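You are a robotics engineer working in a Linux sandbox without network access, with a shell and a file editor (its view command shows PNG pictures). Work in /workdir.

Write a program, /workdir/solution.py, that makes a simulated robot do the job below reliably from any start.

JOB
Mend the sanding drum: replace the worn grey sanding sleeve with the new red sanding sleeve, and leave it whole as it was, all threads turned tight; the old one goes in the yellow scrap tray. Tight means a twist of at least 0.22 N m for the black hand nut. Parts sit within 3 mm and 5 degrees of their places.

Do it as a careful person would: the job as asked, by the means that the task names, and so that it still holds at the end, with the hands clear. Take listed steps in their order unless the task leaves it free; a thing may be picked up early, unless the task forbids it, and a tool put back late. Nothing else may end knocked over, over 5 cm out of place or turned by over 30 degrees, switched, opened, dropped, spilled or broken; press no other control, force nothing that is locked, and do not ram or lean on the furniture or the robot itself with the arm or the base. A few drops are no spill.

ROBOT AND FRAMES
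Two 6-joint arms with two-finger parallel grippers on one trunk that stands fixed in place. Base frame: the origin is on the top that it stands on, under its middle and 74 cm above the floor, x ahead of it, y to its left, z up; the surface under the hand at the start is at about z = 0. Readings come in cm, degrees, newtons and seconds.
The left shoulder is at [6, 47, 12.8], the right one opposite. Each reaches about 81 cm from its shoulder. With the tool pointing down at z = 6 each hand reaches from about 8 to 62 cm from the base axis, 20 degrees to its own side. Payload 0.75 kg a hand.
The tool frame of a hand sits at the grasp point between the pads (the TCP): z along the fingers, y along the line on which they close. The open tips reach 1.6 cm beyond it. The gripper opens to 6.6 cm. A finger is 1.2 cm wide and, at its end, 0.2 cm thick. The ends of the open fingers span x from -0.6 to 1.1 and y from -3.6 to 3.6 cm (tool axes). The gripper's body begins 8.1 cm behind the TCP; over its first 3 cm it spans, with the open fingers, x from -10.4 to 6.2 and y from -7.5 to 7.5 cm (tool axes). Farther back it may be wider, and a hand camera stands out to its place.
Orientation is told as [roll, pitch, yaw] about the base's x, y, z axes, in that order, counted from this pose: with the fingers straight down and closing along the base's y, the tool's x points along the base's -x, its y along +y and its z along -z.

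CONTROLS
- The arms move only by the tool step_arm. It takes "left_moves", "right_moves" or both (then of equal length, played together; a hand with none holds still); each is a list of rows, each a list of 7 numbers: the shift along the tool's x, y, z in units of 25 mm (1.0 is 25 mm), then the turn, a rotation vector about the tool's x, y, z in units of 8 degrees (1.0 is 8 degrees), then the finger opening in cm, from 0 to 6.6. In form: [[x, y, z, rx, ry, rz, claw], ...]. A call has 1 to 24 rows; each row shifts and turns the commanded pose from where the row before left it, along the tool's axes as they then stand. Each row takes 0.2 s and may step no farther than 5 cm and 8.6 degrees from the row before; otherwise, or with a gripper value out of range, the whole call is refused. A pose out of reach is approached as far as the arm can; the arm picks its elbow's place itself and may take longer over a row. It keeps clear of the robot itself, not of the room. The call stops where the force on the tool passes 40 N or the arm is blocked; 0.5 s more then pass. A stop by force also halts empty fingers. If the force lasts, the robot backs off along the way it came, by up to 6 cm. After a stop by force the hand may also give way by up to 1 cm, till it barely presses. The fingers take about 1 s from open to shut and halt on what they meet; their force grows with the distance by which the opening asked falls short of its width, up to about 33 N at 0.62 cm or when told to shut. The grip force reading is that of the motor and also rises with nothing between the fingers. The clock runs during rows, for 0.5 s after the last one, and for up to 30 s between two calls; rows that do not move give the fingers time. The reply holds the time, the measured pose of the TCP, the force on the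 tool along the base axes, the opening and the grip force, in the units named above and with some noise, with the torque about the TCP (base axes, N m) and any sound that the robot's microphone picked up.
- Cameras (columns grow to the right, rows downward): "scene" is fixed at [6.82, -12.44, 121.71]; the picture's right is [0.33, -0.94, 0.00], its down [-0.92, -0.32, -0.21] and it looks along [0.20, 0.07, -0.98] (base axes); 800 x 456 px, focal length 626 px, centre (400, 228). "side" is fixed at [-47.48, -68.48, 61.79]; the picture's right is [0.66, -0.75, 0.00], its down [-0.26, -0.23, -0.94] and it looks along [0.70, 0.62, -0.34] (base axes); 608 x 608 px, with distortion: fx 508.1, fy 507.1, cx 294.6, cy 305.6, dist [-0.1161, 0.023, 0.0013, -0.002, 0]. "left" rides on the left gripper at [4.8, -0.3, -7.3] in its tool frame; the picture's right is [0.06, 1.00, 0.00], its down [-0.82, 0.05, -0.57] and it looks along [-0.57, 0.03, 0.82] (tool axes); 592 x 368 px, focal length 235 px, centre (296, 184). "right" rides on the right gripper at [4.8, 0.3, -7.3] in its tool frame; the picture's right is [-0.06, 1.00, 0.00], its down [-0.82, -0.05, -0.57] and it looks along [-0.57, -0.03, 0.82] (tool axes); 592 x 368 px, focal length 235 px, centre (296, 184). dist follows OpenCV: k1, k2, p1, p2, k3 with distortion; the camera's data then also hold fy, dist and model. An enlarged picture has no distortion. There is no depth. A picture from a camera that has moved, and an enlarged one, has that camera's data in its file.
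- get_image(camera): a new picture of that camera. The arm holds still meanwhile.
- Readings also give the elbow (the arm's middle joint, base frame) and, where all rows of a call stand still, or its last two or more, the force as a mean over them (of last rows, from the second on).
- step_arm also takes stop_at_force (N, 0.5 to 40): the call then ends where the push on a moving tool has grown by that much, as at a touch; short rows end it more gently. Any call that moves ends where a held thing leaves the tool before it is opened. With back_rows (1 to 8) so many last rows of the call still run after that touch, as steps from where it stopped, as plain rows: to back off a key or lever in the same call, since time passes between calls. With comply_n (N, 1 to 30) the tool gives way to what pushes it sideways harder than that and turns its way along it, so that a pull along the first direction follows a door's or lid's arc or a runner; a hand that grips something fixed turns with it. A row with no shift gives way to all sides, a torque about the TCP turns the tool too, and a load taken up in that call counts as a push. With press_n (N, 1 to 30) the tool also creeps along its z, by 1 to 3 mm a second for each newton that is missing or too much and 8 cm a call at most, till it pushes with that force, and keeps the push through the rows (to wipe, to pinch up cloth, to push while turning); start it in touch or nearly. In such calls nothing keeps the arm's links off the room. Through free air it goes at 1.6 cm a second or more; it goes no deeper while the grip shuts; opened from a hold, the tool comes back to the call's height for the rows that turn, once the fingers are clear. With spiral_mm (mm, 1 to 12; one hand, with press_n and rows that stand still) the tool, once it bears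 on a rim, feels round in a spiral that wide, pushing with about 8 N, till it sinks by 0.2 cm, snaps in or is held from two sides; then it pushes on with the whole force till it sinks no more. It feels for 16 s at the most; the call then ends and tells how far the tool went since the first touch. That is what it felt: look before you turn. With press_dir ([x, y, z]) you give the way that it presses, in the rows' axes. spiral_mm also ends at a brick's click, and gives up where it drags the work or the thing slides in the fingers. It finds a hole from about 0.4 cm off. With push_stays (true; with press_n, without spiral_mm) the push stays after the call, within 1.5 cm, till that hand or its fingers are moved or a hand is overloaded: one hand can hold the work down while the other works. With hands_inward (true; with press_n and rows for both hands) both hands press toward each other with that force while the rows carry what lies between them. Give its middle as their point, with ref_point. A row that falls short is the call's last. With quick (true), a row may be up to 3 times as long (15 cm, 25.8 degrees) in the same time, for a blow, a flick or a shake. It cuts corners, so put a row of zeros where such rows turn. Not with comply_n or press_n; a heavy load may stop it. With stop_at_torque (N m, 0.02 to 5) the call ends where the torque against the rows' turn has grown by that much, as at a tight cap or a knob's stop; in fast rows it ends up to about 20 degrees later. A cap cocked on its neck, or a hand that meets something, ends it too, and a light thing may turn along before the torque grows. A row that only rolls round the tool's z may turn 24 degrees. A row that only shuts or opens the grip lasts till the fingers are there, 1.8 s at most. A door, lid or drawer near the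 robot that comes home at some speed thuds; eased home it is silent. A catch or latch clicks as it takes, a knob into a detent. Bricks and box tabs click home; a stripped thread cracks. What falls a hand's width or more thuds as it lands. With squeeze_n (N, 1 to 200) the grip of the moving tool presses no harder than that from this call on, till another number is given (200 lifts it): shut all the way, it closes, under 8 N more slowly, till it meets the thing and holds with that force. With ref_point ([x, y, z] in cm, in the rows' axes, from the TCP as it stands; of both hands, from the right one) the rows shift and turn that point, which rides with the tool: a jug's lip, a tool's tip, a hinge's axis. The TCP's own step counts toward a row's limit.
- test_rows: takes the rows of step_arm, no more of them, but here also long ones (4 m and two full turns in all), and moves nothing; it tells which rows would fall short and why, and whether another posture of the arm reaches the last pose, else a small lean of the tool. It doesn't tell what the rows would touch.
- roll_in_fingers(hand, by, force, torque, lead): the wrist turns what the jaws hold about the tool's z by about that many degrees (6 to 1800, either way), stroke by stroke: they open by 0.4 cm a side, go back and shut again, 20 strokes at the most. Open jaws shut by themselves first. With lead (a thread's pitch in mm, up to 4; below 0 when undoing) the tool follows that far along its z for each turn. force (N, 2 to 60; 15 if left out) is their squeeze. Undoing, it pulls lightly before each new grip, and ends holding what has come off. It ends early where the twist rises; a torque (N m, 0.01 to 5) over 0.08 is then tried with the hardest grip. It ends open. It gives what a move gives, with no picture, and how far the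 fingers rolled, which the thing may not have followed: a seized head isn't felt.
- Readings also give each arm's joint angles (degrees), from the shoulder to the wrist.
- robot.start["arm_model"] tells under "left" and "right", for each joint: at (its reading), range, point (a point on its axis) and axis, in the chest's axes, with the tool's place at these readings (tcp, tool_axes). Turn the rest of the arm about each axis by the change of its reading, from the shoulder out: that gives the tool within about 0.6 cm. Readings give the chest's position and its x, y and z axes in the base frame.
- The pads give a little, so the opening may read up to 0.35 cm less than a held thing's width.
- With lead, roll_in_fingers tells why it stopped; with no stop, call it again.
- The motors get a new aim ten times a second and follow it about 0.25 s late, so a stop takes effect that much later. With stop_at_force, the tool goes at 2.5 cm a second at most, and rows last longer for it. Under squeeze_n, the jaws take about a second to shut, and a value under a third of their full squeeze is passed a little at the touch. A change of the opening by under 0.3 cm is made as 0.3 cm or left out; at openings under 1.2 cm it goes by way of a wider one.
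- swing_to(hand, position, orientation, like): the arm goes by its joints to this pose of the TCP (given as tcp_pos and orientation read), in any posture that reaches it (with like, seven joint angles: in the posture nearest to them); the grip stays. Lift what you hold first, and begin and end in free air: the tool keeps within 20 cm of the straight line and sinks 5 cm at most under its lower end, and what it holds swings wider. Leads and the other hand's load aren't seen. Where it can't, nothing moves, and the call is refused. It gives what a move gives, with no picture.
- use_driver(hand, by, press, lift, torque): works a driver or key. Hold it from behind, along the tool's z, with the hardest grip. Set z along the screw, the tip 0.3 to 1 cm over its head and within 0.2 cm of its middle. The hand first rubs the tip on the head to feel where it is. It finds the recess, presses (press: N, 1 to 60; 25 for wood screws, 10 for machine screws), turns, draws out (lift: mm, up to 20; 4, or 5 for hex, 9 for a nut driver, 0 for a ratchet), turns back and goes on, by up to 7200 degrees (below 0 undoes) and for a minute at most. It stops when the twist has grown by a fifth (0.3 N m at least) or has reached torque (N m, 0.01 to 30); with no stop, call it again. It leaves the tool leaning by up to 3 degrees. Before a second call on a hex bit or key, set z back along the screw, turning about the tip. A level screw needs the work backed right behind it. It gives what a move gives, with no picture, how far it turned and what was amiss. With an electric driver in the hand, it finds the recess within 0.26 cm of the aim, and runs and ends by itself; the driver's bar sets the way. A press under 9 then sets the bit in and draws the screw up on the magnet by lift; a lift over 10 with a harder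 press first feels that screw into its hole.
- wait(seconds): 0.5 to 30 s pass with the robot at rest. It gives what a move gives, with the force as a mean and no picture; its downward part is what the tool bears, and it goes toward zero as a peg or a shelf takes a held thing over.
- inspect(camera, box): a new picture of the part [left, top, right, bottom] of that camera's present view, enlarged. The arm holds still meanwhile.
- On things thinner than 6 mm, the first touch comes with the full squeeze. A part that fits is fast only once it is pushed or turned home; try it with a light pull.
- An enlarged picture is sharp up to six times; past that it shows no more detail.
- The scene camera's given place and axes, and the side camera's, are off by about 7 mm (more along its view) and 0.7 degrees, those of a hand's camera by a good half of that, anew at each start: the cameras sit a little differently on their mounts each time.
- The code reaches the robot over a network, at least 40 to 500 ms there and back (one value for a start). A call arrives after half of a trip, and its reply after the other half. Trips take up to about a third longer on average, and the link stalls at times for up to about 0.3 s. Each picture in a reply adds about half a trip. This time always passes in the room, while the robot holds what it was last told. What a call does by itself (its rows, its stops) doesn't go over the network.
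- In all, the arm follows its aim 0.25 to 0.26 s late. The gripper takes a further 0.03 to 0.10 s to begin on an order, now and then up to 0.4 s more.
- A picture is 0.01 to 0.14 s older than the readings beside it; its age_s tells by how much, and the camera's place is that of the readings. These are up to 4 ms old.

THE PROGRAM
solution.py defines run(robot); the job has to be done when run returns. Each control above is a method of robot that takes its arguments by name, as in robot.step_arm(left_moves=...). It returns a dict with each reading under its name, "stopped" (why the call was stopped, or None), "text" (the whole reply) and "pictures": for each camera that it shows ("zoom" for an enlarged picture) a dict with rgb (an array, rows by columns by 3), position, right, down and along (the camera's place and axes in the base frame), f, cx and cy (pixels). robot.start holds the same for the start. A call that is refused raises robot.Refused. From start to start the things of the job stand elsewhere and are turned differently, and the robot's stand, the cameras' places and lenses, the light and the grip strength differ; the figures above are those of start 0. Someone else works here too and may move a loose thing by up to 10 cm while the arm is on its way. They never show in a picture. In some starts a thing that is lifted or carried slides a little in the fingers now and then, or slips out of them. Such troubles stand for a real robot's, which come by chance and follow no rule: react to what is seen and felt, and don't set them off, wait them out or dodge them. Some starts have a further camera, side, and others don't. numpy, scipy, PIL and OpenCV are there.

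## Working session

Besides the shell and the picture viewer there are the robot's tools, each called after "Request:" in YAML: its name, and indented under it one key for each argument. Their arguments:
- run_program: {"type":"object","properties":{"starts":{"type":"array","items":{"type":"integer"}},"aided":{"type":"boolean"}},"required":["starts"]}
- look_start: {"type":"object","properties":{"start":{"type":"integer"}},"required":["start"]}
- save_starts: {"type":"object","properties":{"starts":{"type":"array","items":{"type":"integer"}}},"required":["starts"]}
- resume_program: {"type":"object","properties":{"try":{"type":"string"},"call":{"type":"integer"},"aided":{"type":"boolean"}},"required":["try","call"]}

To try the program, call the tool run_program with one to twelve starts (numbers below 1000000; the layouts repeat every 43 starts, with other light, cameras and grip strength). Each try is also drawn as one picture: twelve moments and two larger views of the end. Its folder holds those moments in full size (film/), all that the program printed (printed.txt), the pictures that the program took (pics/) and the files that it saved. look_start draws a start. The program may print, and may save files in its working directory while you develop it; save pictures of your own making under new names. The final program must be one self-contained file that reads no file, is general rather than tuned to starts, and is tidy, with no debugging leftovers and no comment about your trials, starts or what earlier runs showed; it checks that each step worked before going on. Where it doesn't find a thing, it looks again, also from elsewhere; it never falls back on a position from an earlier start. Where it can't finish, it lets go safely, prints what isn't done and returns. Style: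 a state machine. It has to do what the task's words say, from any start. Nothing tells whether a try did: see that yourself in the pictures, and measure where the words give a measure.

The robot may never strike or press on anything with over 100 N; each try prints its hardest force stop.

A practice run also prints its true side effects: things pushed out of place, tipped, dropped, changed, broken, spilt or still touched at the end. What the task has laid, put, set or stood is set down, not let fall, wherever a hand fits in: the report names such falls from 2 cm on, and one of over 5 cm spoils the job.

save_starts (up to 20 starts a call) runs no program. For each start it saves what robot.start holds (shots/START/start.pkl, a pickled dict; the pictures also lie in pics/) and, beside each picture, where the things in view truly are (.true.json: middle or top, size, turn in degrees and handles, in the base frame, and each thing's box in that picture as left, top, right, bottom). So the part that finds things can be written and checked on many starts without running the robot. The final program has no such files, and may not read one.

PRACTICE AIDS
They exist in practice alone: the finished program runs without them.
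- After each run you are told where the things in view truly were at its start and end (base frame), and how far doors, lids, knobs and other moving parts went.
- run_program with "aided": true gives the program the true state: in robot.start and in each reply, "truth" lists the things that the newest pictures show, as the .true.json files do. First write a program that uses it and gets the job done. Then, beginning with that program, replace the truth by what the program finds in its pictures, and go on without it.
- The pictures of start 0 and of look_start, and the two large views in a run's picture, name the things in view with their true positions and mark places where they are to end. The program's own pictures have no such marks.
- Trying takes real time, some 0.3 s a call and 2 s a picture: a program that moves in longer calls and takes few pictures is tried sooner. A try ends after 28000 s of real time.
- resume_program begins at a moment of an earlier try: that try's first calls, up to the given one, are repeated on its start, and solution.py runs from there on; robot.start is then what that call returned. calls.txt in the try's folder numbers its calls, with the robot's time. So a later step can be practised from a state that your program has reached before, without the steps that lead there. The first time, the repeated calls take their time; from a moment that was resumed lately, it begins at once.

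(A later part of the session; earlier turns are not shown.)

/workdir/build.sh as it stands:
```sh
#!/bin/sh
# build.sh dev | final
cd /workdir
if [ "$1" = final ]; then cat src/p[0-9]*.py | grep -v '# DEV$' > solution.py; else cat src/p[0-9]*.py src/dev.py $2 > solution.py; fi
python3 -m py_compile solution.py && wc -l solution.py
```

Request:
run_program:
  starts: [5,147,210,211,213,9,202,204]
  aided: true

```text
start 5: the program ran to its end; ended at 1003 s after 643 calls; force stops 0; side effects: none; picture: runs/054_start5/film.png
truly, at the start (base frame, cm): new red sanding sleeve middle [41.5, 6.6, 3.8], turned 170.0 degrees; aluminium drum flange middle [35.8, 19.7, 12.7], turned -90.0 degrees; black hand nut middle [35.8, 19.7, 15.0], turned -90.0 degrees; worn grey sanding sleeve middle [35.8, 19.7, 8.4], turned -90.0 degrees; yellow scrap tray top [21.2, 33.6, 0.4], turned -101.0 degrees; yellow scrap tray middle [21.2, 33.6, 1.8], turned -101.0 degrees; leaflet middle [57.4, 33.2, 13.3], turned -85.0 degrees; leaflet middle [59.2, -39.8, 13.3], turned -90.0 degrees; cork backing block middle [26.8, -16.8, 1.5], turned -90.0 degrees
truly, at the end (base frame, cm): new red sanding sleeve middle [35.7, 19.8, 8.3], turned 174.0 degrees; aluminium drum flange middle [35.8, 19.7, 12.7], turned -50.0 degrees; black hand nut middle [35.8, 19.7, 14.9], turned 1.0 degrees; worn grey sanding sleeve middle [22.8, 32.2, 4.2], turned -88.0 degrees; yellow scrap tray top [21.3, 33.5, 0.4], turned -101.0 degrees; leaflet middle [57.4, 33.2, 13.3], turned -85.0 degrees; yellow scrap tray middle [21.3, 33.5, 1.8], turned -101.0 degrees; turned cherry bowl middle [39.8, -11.3, 2.8], turned -90.0 degrees; leaflet middle [59.2, -39.8, 13.3], turned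 -90.0 degrees; cork backing block middle [26.8, -16.8, 1.5], turned -90.0 degrees
fit_flange: the flange isn't as it was
fit_flange: the arm stopped: stopped in row 6 (left hand): the held thing left the tool; the commanded pose is now the measured one
The nut stands fast against 0.53 N m.
The drum has its new sleeve, the nut is tight and the old sleeve is in the tray.

start 147: the program ran to its end; ended at 1021 s after 611 calls; force stops 0; side effects: none; picture: runs/054_start147/film.png
truly, at the start (base frame, cm): new red sanding sleeve middle [23.3, 2.0, 3.8], turned 50.0 degrees; aluminium drum flange middle [30.8, 14.7, 12.7], turned -90.0 degrees; black hand nut middle [30.8, 14.7, 15.0], turned -90.0 degrees; worn grey sanding sleeve middle [30.8, 14.7, 8.4], turned -90.0 degrees; yellow scrap tray top [32.8, 29.0, 0.4], turned -101.0 degrees; leaflet middle [54.2, -44.8, 13.3], turned -90.0 degrees; yellow scrap tray middle [32.8, 29.0, 1.8], turned -101.0 degrees; leaflet middle [52.8, 21.2, 13.3], turned -88.0 degrees; cork backing block middle [21.8, -21.8, 1.5], turned -90.0 degrees; turned cherry bowl middle [34.8, -16.3, 2.8], turned -90.0 degrees
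truly, at the end (base frame, cm): new red sanding sleeve middle [30.8, 14.6, 8.3], turned 62.0 degrees; aluminium drum flange middle [30.7, 14.7, 12.7], turned -95.0 degrees; black hand nut middle [30.8, 14.7, 14.9], turned 3.0 degrees; worn grey sanding sleeve middle [32.7, 29.0, 4.2], turned -72.0 degrees; yellow scrap tray top [32.8, 29.0, 0.4], turned -101.0 degrees; yellow scrap tray middle [32.8, 29.0, 1.8], turned -101.0 degrees; leaflet middle [52.8, 21.2, 13.3], turned -88.0 degrees; leaflet middle [54.2, -44.8, 13.3], turned -90.0 degrees; turned cherry bowl middle [34.8, -16.3, 2.8], turned -90.0 degrees; cork backing block middle [21.8, -21.8, 1.5], turned -90.0 degrees
The nut stands fast against 0.58 N m.
The drum has its new sleeve, the nut is tight and the old sleeve is in the tray.

start 210: the program ran to its end; ended at 1017 s after 654 calls; force stops 0; side effects: none; picture: runs/054_start210/film.png
truly, at the start (base frame, cm): new red sanding sleeve middle [35.0, 2.0, 3.8], turned -152.0 degrees; aluminium drum flange middle [30.8, 14.7, 12.7], turned -90.0 degrees; black hand nut middle [30.8, 14.7, 15.0], turned -90.0 degrees; worn grey sanding sleeve middle [30.8, 14.7, 8.4], turned -90.0 degrees; yellow scrap tray top [21.6, 30.5, 0.4], turned -69.0 degrees; yellow scrap tray middle [21.6, 30.5, 1.8], turned -69.0 degrees; leaflet middle [54.2, -44.8, 13.3], turned -90.0 degrees; leaflet middle [53.0, 22.1, 13.3], turned -92.0 degrees; cork backing block middle [21.8, -21.8, 1.5], turned -90.0 degrees; turned cherry bowl middle [34.8, -16.3, 2.8], turned -90.0 degrees
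truly, at the end (base frame, cm): new red sanding sleeve middle [30.8, 14.8, 8.3], turned -153.0 degrees; aluminium drum flange middle [30.8, 14.6, 12.7], turned -97.0 degrees; black hand nut middle [30.8, 14.7, 14.9], turned 6.0 degrees; worn grey sanding sleeve middle [22.7, 29.3, 4.2], turned -85.0 degrees; yellow scrap tray top [21.6, 30.5, 0.4], turned -69.0 degrees; leaflet middle [53.0, 22.1, 13.3], turned -92.0 degrees; yellow scrap tray middle [21.6, 30.5, 1.8], turned -69.0 degrees; leaflet middle [54.2, -44.8, 13.3], turned -90.0 degrees; turned cherry bowl middle [34.8, -16.3, 2.8], turned -90.0 degrees; cork backing block middle [21.8, -21.8, 1.5], turned -90.0 degrees
fit_flange: the arm stopped: stopped in row 5 (left hand): the held thing left the tool; the commanded pose is now the measured one
The nut stands fast against 0.48 N m.
The drum has its new sleeve, the nut is tight and the old sleeve is in the tray.

start 211: the program ran to its end; ended at 986 s after 607 calls; force stops 0; side effects: none; picture: runs/054_start211/film.png
truly, at the start (base frame, cm): new red sanding sleeve middle [33.6, 6.6, 3.8], turned 46.0 degrees; aluminium drum flange middle [40.8, 19.7, 12.7], turned -90.0 degrees; black hand nut middle [40.8, 19.7, 15.0], turned -90.0 degrees; worn grey sanding sleeve middle [40.8, 19.7, 8.4], turned -90.0 degrees; yellow scrap tray top [26.8, 35.8, 0.4], turned -126.0 degrees; yellow scrap tray middle [26.8, 35.8, 1.8], turned -126.0 degrees; leaflet middle [59.8, 29.1, 13.3], turned -82.0 degrees; leaflet middle [64.2, -39.8, 13.3], turned -90.0 degrees; cork backing block middle [31.8, -16.8, 1.5], turned -90.0 degrees
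truly, at the end (base frame, cm): new red sanding sleeve middle [40.8, 19.7, 8.3], turned 59.0 degrees; aluminium drum flange middle [40.8, 19.7, 12.7], turned -99.0 degrees; black hand nut middle [40.8, 19.7, 14.9], turned 5.0 degrees; worn grey sanding sleeve middle [27.0, 35.8, 4.2], turned -79.0 degrees; yellow scrap tray top [26.8, 35.8, 0.4], turned -126.0 degrees; leaflet middle [59.8, 29.1, 13.3], turned -82.0 degrees; yellow scrap tray middle [26.8, 35.8, 1.8], turned -126.0 degrees; turned cherry bowl middle [44.8, -11.3, 2.8], turned -90.0 degrees; cork backing block middle [31.8, -16.8, 1.5], turned -90.0 degrees; leaflet middle [64.2, -39.8, 13.3], turned -90.0 degrees
The nut stands fast against 0.51 N m.
The drum has its new sleeve, the nut is tight and the old sleeve is in the tray.

start 213: the program ran to its end; ended at 1019 s after 634 calls; force stops 0; side effects: none; picture: runs/054_start213/film.png
truly, at the start (base frame, cm): new red sanding sleeve middle [23.9, 19.0, 3.8], turned 80.0 degrees; aluminium drum flange middle [30.8, 14.7, 12.7], turned -90.0 degrees; black hand nut middle [30.8, 14.7, 15.0], turned -90.0 degrees; worn grey sanding sleeve middle [30.8, 14.7, 8.4], turned -90.0 degrees; yellow scrap tray top [22.7, 33.7, 0.4], turned -65.0 degrees; leaflet middle [50.9, 24.5, 13.3], turned -86.0 degrees; leaflet middle [54.2, -44.8, 13.3], turned -90.0 degrees; yellow scrap tray middle [22.7, 33.7, 1.8], turned -65.0 degrees; cork backing block middle [21.8, -21.8, 1.5], turned -90.0 degrees; turned cherry bowl middle [34.8, -16.3, 2.8], turned -90.0 degrees
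truly, at the end (base frame, cm): new red sanding sleeve middle [30.9, 14.8, 8.3], turned 49.0 degrees; aluminium drum flange middle [30.7, 14.7, 12.7], turned -39.0 degrees; black hand nut middle [30.8, 14.7, 14.9], turned 17.0 degrees; worn grey sanding sleeve middle [24.3, 32.4, 4.2], turned -81.0 degrees; yellow scrap tray top [22.7, 33.7, 0.4], turned -65.0 degrees; leaflet middle [50.9, 24.5, 13.3], turned -86.0 degrees; yellow scrap tray middle [22.7, 33.7, 1.8], turned -65.0 degrees; leaflet middle [54.2, -44.8, 13.3], turned -90.0 degrees; turned cherry bowl middle [34.8, -16.3, 2.8], turned -90.0 degrees; cork backing block middle [21.8, -21.8, 1.5], turned -90.0 degrees
fit_flange: the flange isn't as it was
The nut stands fast against 0.71 N m.
The drum has its new sleeve, the nut is tight and the old sleeve is in the tray.

start 9: the program ran to its end; ended at 1030 s after 651 calls; force stops 0; side effects: none; picture: runs/054_start9/film.png
truly, at the start (base frame, cm): new red sanding sleeve middle [17.8, 7.1, 3.8], turned -16.0 degrees; aluminium drum flange middle [40.8, 14.7, 12.7], turned -90.0 degrees; black hand nut middle [40.8, 14.7, 15.0], turned -90.0 degrees; worn grey sanding sleeve middle [40.8, 14.7, 8.4], turned -90.0 degrees; yellow scrap tray top [39.2, 32.0, 0.4], turned -92.0 degrees; yellow scrap tray middle [39.2, 32.0, 1.8], turned -92.0 degrees; cork backing block middle [31.8, -21.8, 1.5], turned -90.0 degrees; leaflet middle [59.5, 21.5, 13.3], turned -88.0 degrees; leaflet middle [64.2, -44.8, 13.3], turned -90.0 degrees
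truly, at the end (base frame, cm): new red sanding sleeve middle [40.8, 14.8, 8.3], turned 5.0 degrees; aluminium drum flange middle [40.9, 14.7, 12.7], turned -98.0 degrees; black hand nut middle [40.8, 14.7, 14.9], turned 5.0 degrees; worn grey sanding sleeve middle [39.4, 32.1, 4.2], turned -71.0 degrees; leaflet middle [59.5, 21.5, 13.3], turned -88.0 degrees; yellow scrap tray middle [39.3, 31.9, 1.8], turned -92.0 degrees; turned cherry bowl middle [44.8, -16.3, 2.8], turned -90.0 degrees; cork backing block middle [31.8, -21.8, 1.5], turned -90.0 degrees; leaflet middle [64.2, -44.8, 13.3], turned -90.0 degrees
The nut stands fast against 0.73 N m.
The drum has its new sleeve, the nut is tight and the old sleeve is in the tray.

start 202: the program ran to its end; ended at 1133 s after 651 calls; force stops 0; side effects: none; picture: runs/054_start202/film.png
truly, at the start (base frame, cm): new red sanding sleeve middle [33.6, -2.8, 3.8], turned 111.0 degrees; aluminium drum flange middle [35.8, 14.7, 12.7], turned -90.0 degrees; black hand nut middle [35.8, 14.7, 15.0], turned -90.0 degrees; worn grey sanding sleeve middle [35.8, 14.7, 8.4], turned -90.0 degrees; yellow scrap tray top [30.4, 31.4, 0.4], turned -110.0 degrees; yellow scrap tray middle [30.4, 31.4, 1.8], turned -110.0 degrees; leaflet middle [59.2, -44.8, 13.3], turned -90.0 degrees; leaflet middle [58.3, 26.1, 13.3], turned -91.0 degrees; cork backing block middle [26.8, -21.8, 1.5], turned -90.0 degrees; turned cherry bowl middle [39.8, -16.3, 2.8], turned -90.0 degrees
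truly, at the end (base frame, cm): new red sanding sleeve middle [35.7, 14.7, 8.3], turned 177.0 degrees; aluminium drum flange middle [35.8, 14.8, 12.7], turned -96.0 degrees; black hand nut middle [35.8, 14.7, 14.9], turned 5.0 degrees; worn grey sanding sleeve middle [30.2, 31.4, 4.2], turned -76.0 degrees; yellow scrap tray top [30.4, 31.4, 0.4], turned -110.0 degrees; yellow scrap tray middle [30.4, 31.4, 1.8], turned -110.0 degrees; leaflet middle [58.3, 26.1, 13.3], turned -91.0 degrees; turned cherry bowl middle [39.8, -16.3, 2.8], turned -90.0 degrees; leaflet middle [59.2, -44.8, 13.3], turned -90.0 degrees; cork backing block middle [26.8, -21.8, 1.5], turned -90.0 degrees
The nut stands fast against 0.74 N m.
The drum has its new sleeve, the nut is tight and the old sleeve is in the tray.

start 204: the program ran to its end; ended at 1044 s after 637 calls; force stops 0; side effects: none; picture: runs/054_start204/film.png
truly, at the start (base frame, cm): new red sanding sleeve middle [24.4, 2.7, 3.8], turned 149.0 degrees; aluminium drum flange middle [30.8, 14.7, 12.7], turned -90.0 degrees; black hand nut middle [30.8, 14.7, 15.0], turned -90.0 degrees; worn grey sanding sleeve middle [30.8, 14.7, 8.4], turned -90.0 degrees; yellow scrap tray top [21.5, 32.6, 0.4], turned -100.0 degrees; yellow scrap tray middle [21.5, 32.6, 1.8], turned -100.0 degrees; leaflet middle [51.1, 24.9, 13.3], turned -97.0 degrees; leaflet middle [54.2, -44.8, 13.3], turned -90.0 degrees; cork backing block middle [21.8, -21.8, 1.5], turned -90.0 degrees; turned cherry bowl middle [34.8, -16.3, 2.8], turned -90.0 degrees
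truly, at the end (base frame, cm): new red sanding sleeve middle [30.9, 14.7, 8.3], turned 161.0 degrees; aluminium drum flange middle [30.7, 14.7, 12.7], turned 82.0 degrees; black hand nut middle [30.8, 14.7, 14.9], turned 3.0 degrees; worn grey sanding sleeve middle [23.4, 31.2, 4.2], turned -81.0 degrees; yellow scrap tray top [21.5, 32.6, 0.4], turned -100.0 degrees; leaflet middle [51.1, 24.9, 13.3], turned -97.0 degrees; yellow scrap tray middle [21.5, 32.6, 1.8], turned -100.0 degrees; leaflet middle [54.2, -44.8, 13.3], turned -90.0 degrees; turned cherry bowl middle [34.8, -16.3, 2.8], turned -90.0 degrees; cork backing block middle [21.8, -21.8, 1.5], turned -90.0 degrees
The nut stands fast against 0.47 N m.
The drum has its new sleeve, the nut is tight and the old sleeve is in the tray.
```

```bash
cd /workdir && for d in runs/054_start*; do echo $d $(grep "^# undo" $d/trace.txt | cut -c3-); grep "^# twists" $d/trace.txt | cut -c10-140 | tail -5; done
```

```text
runs/054_start147 undo 3.0 12 31 51 3.0 pressed on to 3.0
17N..6N 3 0 6 2 1 6 4 6 5 2 6 3 7 9 4 3 13 7 7 7 10 8 11 5 12 10 15 16 19 24
20N..11N 1 4 2 3 4 7 5 5 6 5 2 7 6 5 28 75
15N..8N 35 54
18N..18N 47
18N..17N 26 58
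runs/054_start202 undo 5.0 25 47 53 6.0 pressed on to 5.0
15N..9N 3 3 7 4 10 8 11 9 4 13 13 13 13 16 12 12 10 7 14 12 14 12 6 12 18 22 21 23 21 19
16N..10N 10 13 14 19 15 12 24 18 21 17 21 29 30 25 47
18N..12N 42
15N..8N 38 70
15N..6N 35 74
runs/054_start204 undo 3.0 21 44 54 4.0 pressed on to 3.0
15N..8N 4 1 -1 -2 -1 7 5 8 2 1 2 2 2 2 0 4 5 10 8 8 10 12 17 11 10 7 10 10 19 20
18N..15N 10 4 6 7 2 7 11 5 8 13 16 17 21 15 42
15N..12N 32 45
16N..8N 38 68
16N..14N 47
runs/054_start210 undo 6.0 15 41 50 7.0 pressed on to 6.0
17N..12N 0 2 6 9 2 11 4 7 14 6 7 3 7 16 10 7 0 14 17 15 6 16 7 12 20 12 13 16 14 17
18N..9N 6 12 11 11 8 17 12 24 15 24 22 16 21 20 49
18N..11N 37 63
16N..13N 57
16N..13N 27 48
runs/054_start211 undo 5.0 26 38 57 6.0 pressed on to 5.0
17N..14N -10 -5 3 3 -2 -2 2 2 -3 2 2 2 0 2 0 0 6 7 3 7 9 -1 7 5 8 3 3 1 2 2
16N..8N 10 8 15 4 19 24 16 15 17 14 15 20 22 62
18N..18N 48
15N..13N 22 59
17N..13N 39 51
runs/054_start213 undo 17.0 23 48 55 17.0 pressed on to 17.0
18N..15N 5 2 1 0 -2 4 0 -1 4 -1 -3 3 3 2 1 5 4 2 5 3 2 3 9 9 5 4 7 9 12 5
16N..6N 10 9 15 13 13 21 39 27 20 28 34 32 29 37 40 53
15N..16N 26 69
16N..8N 38 55
17N..12N 23 71
runs/054_start5 undo 1.0 17 40 51 2.0 pressed on to 1.0
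17N..8N -3 -2 -3 2 -2 2 2 6 6 1 6 7 -2 4 7 4 8 2 1 3 6 1 2 11 4 2 6 10 8 11
16N..12N 8 9 7 13 15 14 11 19 9 13 20 21 18 16 28 24 60
15N..14N 56
16N..15N 52
17N..11N 39 53
runs/054_start9 undo 5.0 25 53 59 5.0 pressed on to 5.0
15N..6N 4 -1 4 5 8 6 8 10 10 8 2 9 8 18 12 11 15 15 11 16 11 17 15 12 10 17 18 16 25 18
20N..18N 0 0 8 4 11 1 7 8 6 14 5 11 5 8 10 15 37 57
16N..15N 37 66
15N..14N 39 56
15N..14N 31 73
```

```bash
cd /workdir
./build.sh final && cp solution.py final_v3.py && awk 'length>110' solution.py | wc -l && grep -n -i "trace(\|compare(\|spy\|DEV\|truth\|open(\|pickle" solution.py; grep -n "#" solution.py | grep -v "# ----" | cut -c1-130; python3 - <<'E'
import ast, builtins
src=open('/workdir/solution.py').read(); tree=ast.parse(src)
defined=set(dir(builtins)); used={}
for n in ast.walk(tree):
    if isinstance(n,(ast.FunctionDef,ast.ClassDef)): defined.add(n.name)
    elif isinstance(n,ast.arg): defined.add(n.arg)
    elif isinstance(n,ast.alias): defined.add((n.asname or n.name).split('.')[0])
    elif isinstance(n,ast.ExceptHandler) and n.name: defined.add(n.name)
    elif isinstance(n,ast.Name):
        if isinstance(n.ctx,ast.Store): defined.add(n.id)
        else: used[n.id]=1
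print('undefined',[u for u in used if u not in defined])
attrs={n.attr for n in ast.walk(tree) if isinstance(n,ast.Attribute)}
print('unused',[n.name for n in ast.walk(tree) if isinstance(n,ast.FunctionDef) and n.name not in used and n.name not in attrs and not n.name.startswith('__')])
print('unused consts',[t.id for s in tree.body if isinstance(s,ast.Assign) for t in ast.walk(s.targets[0]) if isinstance(t,ast.Name) and t.id not in used])
E
```

```text
1571 solution.py
0
15:# Sizes of the parts, and their heights on the drum.
26:TIP = 1.6  # how far the finger tips reach beyond the TCP
27:PINCH = np.array([0.35, 0.0, TIP])  # the middle between the finger tips, in the tool's frame
153:# An outline is an array of rows [point, next point, contrast]. Its edges run anticlockwise round
154:# what they enclose, and the contrast is the colour inside less that outside (zero: any).
156:REACHES = (24, 20, 16, 12, 9, 6, 4, 3, 3)  # how far edges are sought in each round of a fit, in pixels
423:# Colours as log(red / green), log(green / blue) and log(brightness), with their spreads.
544:        self.near = None   # where to look for it first
545:        self.place = None  # its pose, while that is known and it isn't held
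546:        self.held = None   # its pose in the tool's frame while it is
547:        self.misses = 0    # how often it wouldn't go on the drum
962:# Corners of the open hand, in the tool's frame.
967:# Hand poses to see the drum from: outward, sideways, height, yaw, lean.
970:CLEAR = 19.0       # the empty fingers pass over the whole drum above this height
971:CARRY = 16.3       # and what they carry passes over the bare spindle above this one
972:STROKE = 160.0     # a stroke turns the wrist from one side of its middle to the other by this much
973:NUT_GRIP = 3.0     # the TCP's height over the nut's underside while turning it
974:TIGHT = 0.4        # the twist that the nut is to stand, in N m beyond the wrist's friction
undefined []
unused []
unused consts []
```

Request:
run_program:
  starts: [300,301,302,303,304,305,306,307,308,309,310,311]

```text
start 300: the program ran to its end; ended at 988 s after 591 calls; force stops 0; side effects: none; picture: runs/055_start300/film.png
truly, at the start (base frame, cm): new red sanding sleeve middle [28.1, 0.5, 3.8], turned 148.0 degrees; aluminium drum flange middle [35.8, 14.7, 12.7], turned -90.0 degrees; black hand nut middle [35.8, 14.7, 15.0], turned -90.0 degrees; worn grey sanding sleeve middle [35.8, 14.7, 8.4], turned -90.0 degrees; yellow scrap tray top [24.9, 33.3, 0.4], turned -120.0 degrees; yellow scrap tray middle [24.9, 33.3, 1.8], turned -120.0 degrees; leaflet middle [59.2, -44.8, 13.3], turned -90.0 degrees; leaflet middle [55.2, 15.1, 13.3], turned -83.0 degrees; cork backing block middle [26.8, -21.8, 1.5], turned -90.0 degrees; turned cherry bowl middle [39.8, -16.3, 2.8], turned -90.0 degrees
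truly, at the end (base frame, cm): new red sanding sleeve middle [35.8, 14.8, 8.3], turned 161.0 degrees; aluminium drum flange middle [35.8, 14.6, 12.7], turned -96.0 degrees; black hand nut middle [35.8, 14.7, 14.9], turned 14.0 degrees; worn grey sanding sleeve middle [25.5, 33.1, 4.2], turned -79.0 degrees; yellow scrap tray top [25.0, 33.2, 0.4], turned -120.0 degrees; yellow scrap tray middle [25.0, 33.2, 1.8], turned -120.0 degrees; leaflet middle [59.2, -44.8, 13.3], turned -90.0 degrees; leaflet middle [55.2, 15.1, 13.3], turned -83.0 degrees; cork backing block middle [26.8, -21.8, 1.5], turned -90.0 degrees; turned cherry bowl middle [39.8, -16.3, 2.8], turned -90.0 degrees
The nut stands fast against 0.51 N m.
The drum has its new sleeve, the nut is tight and the old sleeve is in the tray.

start 301: the program ran to its end; ended at 970 s after 609 calls; force stops 0; side effects: none; picture: runs/055_start301/film.png
truly, at the start (base frame, cm): new red sanding sleeve middle [17.5, 0.0, 3.8], turned -136.0 degrees; aluminium drum flange middle [30.8, 14.7, 12.7], turned -90.0 degrees; black hand nut middle [30.8, 14.7, 15.0], turned -90.0 degrees; worn grey sanding sleeve middle [30.8, 14.7, 8.4], turned -90.0 degrees; yellow scrap tray top [15.1, 21.4, 0.4], turned -85.0 degrees; leaflet middle [48.6, 29.0, 13.3], turned -93.0 degrees; leaflet middle [54.2, -44.8, 13.3], turned -90.0 degrees; yellow scrap tray middle [15.1, 21.4, 1.8], turned -85.0 degrees; cork backing block middle [21.8, -21.8, 1.5], turned -90.0 degrees; turned cherry bowl middle [34.8, -16.3, 2.8], turned -90.0 degrees
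truly, at the end (base frame, cm): new red sanding sleeve middle [30.8, 14.8, 8.3], turned -118.0 degrees; aluminium drum flange middle [30.8, 14.7, 12.7], turned 171.0 degrees; black hand nut middle [30.8, 14.7, 14.9], turned 7.0 degrees; worn grey sanding sleeve middle [15.0, 21.3, 4.2], turned -109.0 degrees; yellow scrap tray top [15.1, 21.4, 0.4], turned -85.0 degrees; yellow scrap tray middle [15.1, 21.4, 1.8], turned -85.0 degrees; leaflet middle [54.2, -44.8, 13.3], turned -90.0 degrees; leaflet middle [48.6, 29.0, 13.3], turned -93.0 degrees; cork backing block middle [21.8, -21.8, 1.5], turned -90.0 degrees; turned cherry bowl middle [34.8, -16.3, 2.8], turned -90.0 degrees
The nut stands fast against 0.71 N m.
The drum has its new sleeve, the nut is tight and the old sleeve is in the tray.

start 302: the program ran to its end; ended at 1003 s after 608 calls; force stops 0; side effects: none; picture: runs/055_start302/film.png
truly, at the start (base frame, cm): new red sanding sleeve middle [35.7, 0.3, 3.8], turned 174.0 degrees; aluminium drum flange middle [35.8, 14.7, 12.7], turned -90.0 degrees; black hand nut middle [35.8, 14.7, 15.0], turned -90.0 degrees; worn grey sanding sleeve middle [35.8, 14.7, 8.4], turned -90.0 degrees; yellow scrap tray top [21.9, 24.4, 0.4], turned -83.0 degrees; yellow scrap tray middle [21.9, 24.4, 1.8], turned -83.0 degrees; leaflet middle [59.2, -44.8, 13.3], turned -90.0 degrees; leaflet middle [57.2, 18.1, 13.3], turned -90.0 degrees; cork backing block middle [26.8, -21.8, 1.5], turned -90.0 degrees; turned cherry bowl middle [39.8, -16.3, 2.8], turned -90.0 degrees
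truly, at the end (base frame, cm): new red sanding sleeve middle [35.9, 14.8, 8.3], turned 179.0 degrees; aluminium drum flange middle [35.8, 14.8, 12.7], turned -100.0 degrees; black hand nut middle [35.8, 14.7, 14.9], turned 5.0 degrees; worn grey sanding sleeve middle [21.7, 24.8, 4.2], turned -97.0 degrees; yellow scrap tray top [21.9, 24.4, 0.4], turned -83.0 degrees; yellow scrap tray middle [21.9, 24.4, 1.8], turned -83.0 degrees; leaflet middle [59.2, -44.8, 13.3], turned -90.0 degrees; cork backing block middle [26.8, -21.8, 1.5], turned -90.0 degrees; leaflet middle [57.2, 18.1, 13.3], turned -90.0 degrees; turned cherry bowl middle [39.8, -16.3, 2.8], turned -90.0 degrees
fit_flange: the flange isn't as it was
The nut stands fast against 0.44 N m.
The drum has its new sleeve, the nut is tight and the old sleeve is in the tray.

start 303: the program ran to its end; ended at 990 s after 606 calls; force stops 0; side effects: none; picture: runs/055_start303/film.png
truly, at the start (base frame, cm): new red sanding sleeve middle [27.8, -4.9, 3.8], turned 175.0 degrees; aluminium drum flange middle [30.8, 14.7, 12.7], turned -90.0 degrees; black hand nut middle [30.8, 14.7, 15.0], turned -90.0 degrees; worn grey sanding sleeve middle [30.8, 14.7, 8.4], turned -90.0 degrees; yellow scrap tray top [17.3, 22.3, 0.4], turned -88.0 degrees; leaflet middle [50.5, 25.3, 13.3], turned -93.0 degrees; leaflet middle [54.2, -44.8, 13.3], turned -90.0 degrees; yellow scrap tray middle [17.3, 22.3, 1.8], turned -88.0 degrees; cork backing block middle [21.8, -21.8, 1.5], turned -90.0 degrees; turned cherry bowl middle [34.8, -16.3, 2.8], turned -90.0 degrees
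truly, at the end (base frame, cm): new red sanding sleeve middle [30.8, 14.8, 8.3], turned -169.0 degrees; aluminium drum flange middle [30.7, 14.7, 12.7], turned -98.0 degrees; black hand nut middle [30.8, 14.7, 14.9], turned 10.0 degrees; worn grey sanding sleeve middle [17.3, 22.4, 4.2], turned -104.0 degrees; yellow scrap tray top [17.3, 22.3, 0.4], turned -88.0 degrees; yellow scrap tray middle [17.3, 22.3, 1.8], turned -88.0 degrees; leaflet middle [54.2, -44.8, 13.3], turned -90.0 degrees; leaflet middle [50.5, 25.3, 13.3], turned -93.0 degrees; cork backing block middle [21.8, -21.8, 1.5], turned -90.0 degrees; turned cherry bowl middle [34.8, -16.3, 2.8], turned -90.0 degrees
The nut stands fast against 0.44 N m.
The drum has its new sleeve, the nut is tight and the old sleeve is in the tray.

start 304: the program ran to its end; ended at 962 s after 579 calls; force stops 0; side effects: none; picture: runs/055_start304/film.png
truly, at the start (base frame, cm): new red sanding sleeve middle [18.3, 8.5, 3.8], turned -8.0 degrees; aluminium drum flange middle [30.8, 14.7, 12.7], turned -90.0 degrees; black hand nut middle [30.8, 14.7, 15.0], turned -90.0 degrees; worn grey sanding sleeve middle [30.8, 14.7, 8.4], turned -90.0 degrees; yellow scrap tray top [20.1, 28.6, 0.4], turned -58.0 degrees; leaflet middle [54.2, -44.8, 13.3], turned -90.0 degrees; leaflet middle [50.7, 30.5, 13.3], turned -89.0 degrees; yellow scrap tray middle [20.1, 28.6, 1.8], turned -58.0 degrees; cork backing block middle [21.8, -21.8, 1.5], turned -90.0 degrees; turned cherry bowl middle [34.8, -16.3, 2.8], turned -90.0 degrees
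truly, at the end (base frame, cm): new red sanding sleeve middle [30.8, 14.7, 8.3], turned 7.0 degrees; aluminium drum flange middle [30.7, 14.7, 12.7], turned 82.0 degrees; black hand nut middle [30.8, 14.7, 14.9], turned 6.0 degrees; worn grey sanding sleeve middle [20.8, 27.9, 4.2], turned -93.0 degrees; yellow scrap tray top [20.2, 28.6, 0.4], turned -58.0 degrees; yellow scrap tray middle [20.2, 28.6, 1.8], turned -58.0 degrees; leaflet middle [54.2, -44.8, 13.3], turned -90.0 degrees; leaflet middle [50.7, 30.5, 13.3], turned -89.0 degrees; cork backing block middle [21.8, -21.8, 1.5], turned -90.0 degrees; turned cherry bowl middle [34.8, -16.3, 2.8], turned -90.0 degrees
The nut stands fast against 0.72 N m.
The drum has its new sleeve, the nut is tight and the old sleeve is in the tray.

start 305: the program ran to its end; ended at 1005 s after 556 calls; force stops 0; side effects: none; picture: runs/055_start305/film.png
truly, at the start (base frame, cm): new red sanding sleeve middle [20.7, 17.6, 3.8], turned -23.0 degrees; aluminium drum flange middle [30.8, 14.7, 12.7], turned -90.0 degrees; black hand nut middle [30.8, 14.7, 15.0], turned -90.0 degrees; worn grey sanding sleeve middle [30.8, 14.7, 8.4], turned -90.0 degrees; yellow scrap tray top [23.1, 32.4, 0.4], turned -90.0 degrees; yellow scrap tray middle [23.1, 32.4, 1.8], turned -90.0 degrees; leaflet middle [51.7, 30.4, 13.3], turned -92.0 degrees; leaflet middle [54.2, -44.8, 13.3], turned -90.0 degrees; cork backing block middle [21.8, -21.8, 1.5], turned -90.0 degrees; turned cherry bowl middle [34.8, -16.3, 2.8], turned -90.0 degrees
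truly, at the end (base frame, cm): new red sanding sleeve middle [30.8, 14.8, 8.3], turned 75.0 degrees; aluminium drum flange middle [30.9, 14.7, 12.7], turned -99.0 degrees; black hand nut middle [30.8, 14.7, 14.9], turned 36.0 degrees; worn grey sanding sleeve middle [24.5, 31.4, 4.2], turned -79.0 degrees; yellow scrap tray top [23.1, 32.4, 0.4], turned -90.0 degrees; yellow scrap tray middle [23.1, 32.4, 1.8], turned -90.0 degrees; leaflet middle [51.7, 30.4, 13.3], turned -92.0 degrees; leaflet middle [54.2, -44.8, 13.3], turned -90.0 degrees; cork backing block middle [21.8, -21.8, 1.5], turned -90.0 degrees; turned cherry bowl middle [34.8, -16.3, 2.8], turned -90.0 degrees
fit_nut: the nut isn't as it was
The nut stands fast against 0.58 N m.
The drum has its new sleeve, the nut is tight and the old sleeve is in the tray.

start 306: the program ran to its end; ended at 931 s after 579 calls; force stops 0; side effects: none; picture: runs/055_start306/film.png
truly, at the start (base frame, cm): new red sanding sleeve middle [41.5, 6.6, 3.8], turned 170.0 degrees; aluminium drum flange middle [35.8, 19.7, 12.7], turned -90.0 degrees; black hand nut middle [35.8, 19.7, 15.0], turned -90.0 degrees; worn grey sanding sleeve middle [35.8, 19.7, 8.4], turned -90.0 degrees; yellow scrap tray top [21.2, 33.6, 0.4], turned -101.0 degrees; yellow scrap tray middle [21.2, 33.6, 1.8], turned -101.0 degrees; leaflet middle [57.4, 33.2, 13.3], turned -85.0 degrees; leaflet middle [59.2, -39.8, 13.3], turned -90.0 degrees
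truly, at the end (base frame, cm): new red sanding sleeve middle [35.9, 19.8, 8.3], turned 171.0 degrees; aluminium drum flange middle [35.7, 19.7, 12.7], turned -97.0 degrees; black hand nut middle [35.8, 19.7, 14.9], turned 3.0 degrees; worn grey sanding sleeve middle [22.8, 31.9, 4.2], turned -89.0 degrees; yellow scrap tray top [21.2, 33.6, 0.4], turned -101.0 degrees; yellow scrap tray middle [21.2, 33.6, 1.8], turned -101.0 degrees; leaflet middle [57.4, 33.2, 13.3], turned -85.0 degrees; leaflet middle [59.2, -39.8, 13.3], turned -90.0 degrees
The nut stands fast against 0.45 N m.
The drum has its new sleeve, the nut is tight and the old sleeve is in the tray.

start 307: the program ran to its end; ended at 901 s after 571 calls; force stops 0; side effects: none; picture: runs/055_start307/film.png
truly, at the start (base frame, cm): new red sanding sleeve middle [38.1, -1.7, 3.8], turned 43.0 degrees; aluminium drum flange middle [30.8, 14.7, 12.7], turned -90.0 degrees; black hand nut middle [30.8, 14.7, 15.0], turned -90.0 degrees; worn grey sanding sleeve middle [30.8, 14.7, 8.4], turned -90.0 degrees; yellow scrap tray top [18.7, 30.8, 0.4], turned -67.0 degrees; leaflet middle [54.2, -44.8, 13.3], turned -90.0 degrees; leaflet middle [51.3, 33.9, 13.3], turned -82.0 degrees; yellow scrap tray middle [18.7, 30.8, 1.8], turned -67.0 degrees; cork backing block middle [21.8, -21.8, 1.5], turned -90.0 degrees; turned cherry bowl middle [34.8, -16.3, 2.8], turned -90.0 degrees
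truly, at the end (base frame, cm): new red sanding sleeve middle [30.9, 14.7, 8.3], turned 43.0 degrees; aluminium drum flange middle [30.8, 14.7, 12.7], turned -101.0 degrees; black hand nut middle [30.8, 14.7, 14.9], turned 5.0 degrees; worn grey sanding sleeve middle [20.3, 29.3, 4.2], turned -89.0 degrees; yellow scrap tray top [18.7, 30.8, 0.4], turned -67.0 degrees; yellow scrap tray middle [18.7, 30.8, 1.8], turned -67.0 degrees; leaflet middle [54.2, -44.8, 13.3], turned -90.0 degrees; leaflet middle [51.3, 33.9, 13.3], turned -82.0 degrees; cork backing block middle [21.8, -21.8, 1.5], turned -90.0 degrees; turned cherry bowl middle [34.8, -16.3, 2.8], turned -90.0 degrees
fit_nut: the nut isn't as it was
The nut stands fast against 0.44 N m.
The drum has its new sleeve, the nut is tight and the old sleeve is in the tray.

start 308: the program ran to its end; ended at 919 s after 573 calls; force stops 0; side effects: none; picture: runs/055_start308/film.png
truly, at the start (base frame, cm): new red sanding sleeve middle [23.0, 1.2, 3.8], turned 166.0 degrees; aluminium drum flange middle [30.8, 14.7, 12.7], turned -90.0 degrees; black hand nut middle [30.8, 14.7, 15.0], turned -90.0 degrees; worn grey sanding sleeve middle [30.8, 14.7, 8.4], turned -90.0 degrees; yellow scrap tray top [27.0, 33.9, 0.4], turned -87.0 degrees; yellow scrap tray middle [27.0, 33.9, 1.8], turned -87.0 degrees; leaflet middle [54.2, -44.8, 13.3], turned -90.0 degrees; leaflet middle [51.7, 22.8, 13.3], turned -89.0 degrees; cork backing block middle [21.8, -21.8, 1.5], turned -90.0 degrees; turned cherry bowl middle [34.8, -16.3, 2.8], turned -90.0 degrees
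truly, at the end (base frame, cm): new red sanding sleeve middle [30.8, 14.6, 8.3], turned 179.0 degrees; aluminium drum flange middle [30.7, 14.7, 12.7], turned -9.0 degrees; black hand nut middle [30.8, 14.7, 14.9], turned 23.0 degrees; worn grey sanding sleeve middle [26.9, 34.0, 4.2], turned -76.0 degrees; yellow scrap tray top [27.0, 33.9, 0.4], turned -87.0 degrees; yellow scrap tray middle [27.0, 33.9, 1.8], turned -87.0 degrees; leaflet middle [51.7, 22.8, 13.3], turned -89.0 degrees; leaflet middle [54.2, -44.8, 13.3], turned -90.0 degrees; cork backing block middle [21.8, -21.8, 1.5], turned -90.0 degrees; turned cherry bowl middle [34.8, -16.3, 2.8], turned -90.0 degrees
The nut stands fast against 0.43 N m.
The drum has its new sleeve, the nut is tight and the old sleeve is in the tray.

start 309: the program ran to its end; ended at 1159 s after 602 calls; force stops 0; side effects: none; picture: runs/055_start309/film.png
truly, at the start (base frame, cm): new red sanding sleeve middle [15.6, 8.0, 3.8], turned 25.0 degrees; aluminium drum flange middle [30.8, 14.7, 12.7], turned -90.0 degrees; black hand nut middle [30.8, 14.7, 15.0], turned -90.0 degrees; worn grey sanding sleeve middle [30.8, 14.7, 8.4], turned -90.0 degrees; yellow scrap tray top [29.2, 30.1, 0.4], turned -103.0 degrees; leaflet middle [54.2, -44.8, 13.3], turned -90.0 degrees; yellow scrap tray middle [29.2, 30.1, 1.8], turned -103.0 degrees; cork backing block middle [21.8, -21.8, 1.5], turned -90.0 degrees; leaflet middle [49.0, 17.8, 13.3], turned -88.0 degrees; turned cherry bowl middle [34.8, -16.3, 2.8], turned -90.0 degrees
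truly, at the end (base frame, cm): new red sanding sleeve middle [30.8, 14.7, 8.3], turned 44.0 degrees; aluminium drum flange middle [30.7, 14.7, 12.7], turned 80.0 degrees; black hand nut middle [30.8, 14.7, 14.9], turned 22.0 degrees; worn grey sanding sleeve middle [29.1, 30.1, 4.2], turned -74.0 degrees; yellow scrap tray top [29.2, 30.1, 0.4], turned -103.0 degrees; yellow scrap tray middle [29.2, 30.1, 1.8], turned -103.0 degrees; leaflet middle [49.0, 17.8, 13.3], turned -88.0 degrees; leaflet middle [54.2, -44.8, 13.3], turned -90.0 degrees; cork backing block middle [21.8, -21.8, 1.5], turned -90.0 degrees; turned cherry bowl middle [34.8, -16.3, 2.8], turned -90.0 degrees
The nut stands fast against 0.72 N m.
The drum has its new sleeve, the nut is tight and the old sleeve is in the tray.

start 310: the program ran to its end; ended at 905 s after 582 calls; force stops 0; side effects: none; picture: runs/055_start310/film.png
truly, at the start (base frame, cm): new red sanding sleeve middle [17.8, 7.1, 3.8], turned -16.0 degrees; aluminium drum flange middle [40.8, 14.7, 12.7], turned -90.0 degrees; black hand nut middle [40.8, 14.7, 15.0], turned -90.0 degrees; worn grey sanding sleeve middle [40.8, 14.7, 8.4], turned -90.0 degrees; yellow scrap tray top [39.2, 32.0, 0.4], turned -92.0 degrees; yellow scrap tray middle [39.2, 32.0, 1.8], turned -92.0 degrees; leaflet middle [59.5, 21.5, 13.3], turned -88.0 degrees; cork backing block middle [31.8, -21.8, 1.5], turned -90.0 degrees; leaflet middle [64.2, -44.8, 13.3], turned -90.0 degrees
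truly, at the end (base frame, cm): new red sanding sleeve middle [40.8, 14.8, 8.3], turned 3.0 degrees; aluminium drum flange middle [40.9, 14.7, 12.7], turned -97.0 degrees; black hand nut middle [40.8, 14.7, 14.9], turned 19.0 degrees; worn grey sanding sleeve middle [39.3, 32.1, 4.2], turned -71.0 degrees; yellow scrap tray top [39.2, 32.0, 0.4], turned -92.0 degrees; yellow scrap tray middle [39.2, 32.0, 1.8], turned -92.0 degrees; leaflet middle [59.5, 21.5, 13.3], turned -88.0 degrees; cork backing block middle [31.8, -21.8, 1.5], turned -90.0 degrees; leaflet middle [64.2, -44.8, 13.3], turned -90.0 degrees
The nut stands fast against 0.63 N m.
The drum has its new sleeve, the nut is tight and the old sleeve is in the tray.

start 311: the program ran to its end; ended at 983 s after 595 calls; force stops 0; side effects: none; picture: runs/055_start311/film.png
truly, at the start (base frame, cm): new red sanding sleeve middle [37.0, 1.2, 3.8], turned 77.0 degrees; aluminium drum flange middle [40.8, 14.7, 12.7], turned -90.0 degrees; black hand nut middle [40.8, 14.7, 15.0], turned -90.0 degrees; worn grey sanding sleeve middle [40.8, 14.7, 8.4], turned -90.0 degrees; yellow scrap tray top [29.8, 32.6, 0.4], turned -84.0 degrees; yellow scrap tray middle [29.8, 32.6, 1.8], turned -84.0 degrees; leaflet middle [61.4, 21.4, 13.3], turned -95.0 degrees; cork backing block middle [31.8, -21.8, 1.5], turned -90.0 degrees; leaflet middle [64.2, -44.8, 13.3], turned -90.0 degrees
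truly, at the end (base frame, cm): new red sanding sleeve middle [40.9, 14.7, 8.3], turned 86.0 degrees; aluminium drum flange middle [40.8, 14.6, 12.7], turned -101.0 degrees; black hand nut middle [40.8, 14.7, 14.9], turned 4.0 degrees; worn grey sanding sleeve middle [29.9, 32.9, 4.2], turned -76.0 degrees; yellow scrap tray top [29.8, 32.6, 0.4], turned -84.0 degrees; yellow scrap tray middle [29.8, 32.6, 1.8], turned -84.0 degrees; cork backing block middle [31.8, -21.8, 1.5], turned -90.0 degrees; leaflet middle [64.2, -44.8, 13.3], turned -90.0 degrees; leaflet middle [61.4, 21.4, 13.3], turned -95.0 degrees
The nut stands fast against 0.42 N m.
The drum has its new sleeve, the nut is tight and the old sleeve is in the tray.
```

View /workdir/runs/055_start305/film.png

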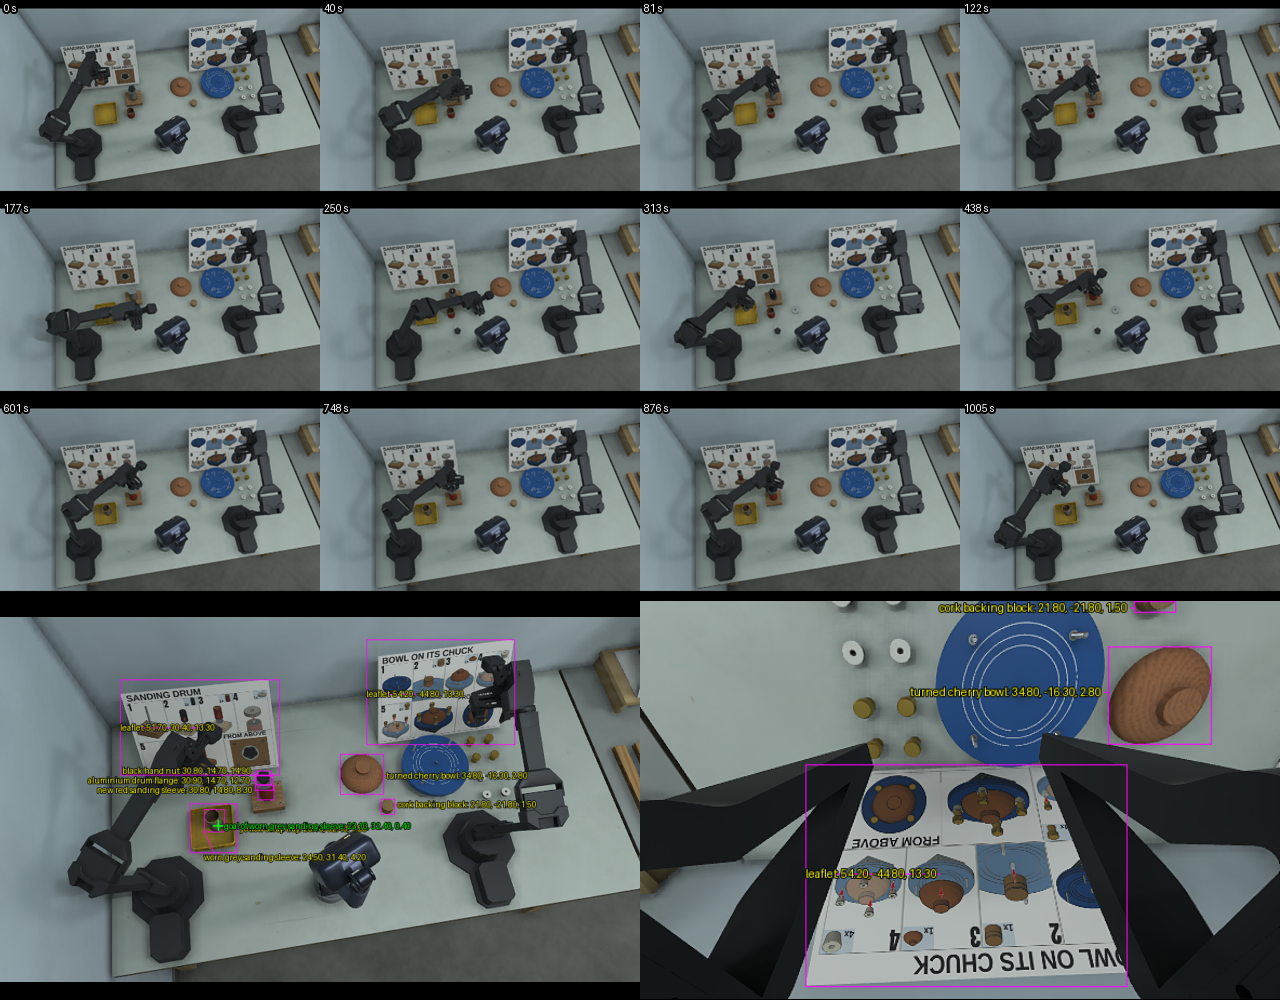

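```bash
cd /workdir; ls runs/055_start305 runs/055_start305/pics | head -30 | tr '\n' ' '; echo; ls runs/055_start305/pics | wc -l; head -3 runs/055_start305/calls.txt | cut -c1-200; grep -l "left the tool" runs/055_start*/{calls,printed}.txt; cmp solution.py final_v3.py && echo same
```

```text
runs/055_start305: calls.txt film film.png pics printed.txt solution.py  runs/055_start305/pics: 000_left.json 000_left.png 000_right.json 000_right.png 000_scene.json 000_scene.png 000_side.json 000_side.png 004_zoom.json 004_zoom.png 006_zoom.json 006_zoom.png 009_zoom.json 009_zoom.png 011_zoom.json 011_zoom.png 012_left.json 012_left.png 014_zoom.json 014_zoom.png 017_zoom.json 
118
1 4.1 s step_arm
2 6.3 s step_arm
3 6.5 s inspect
same
```

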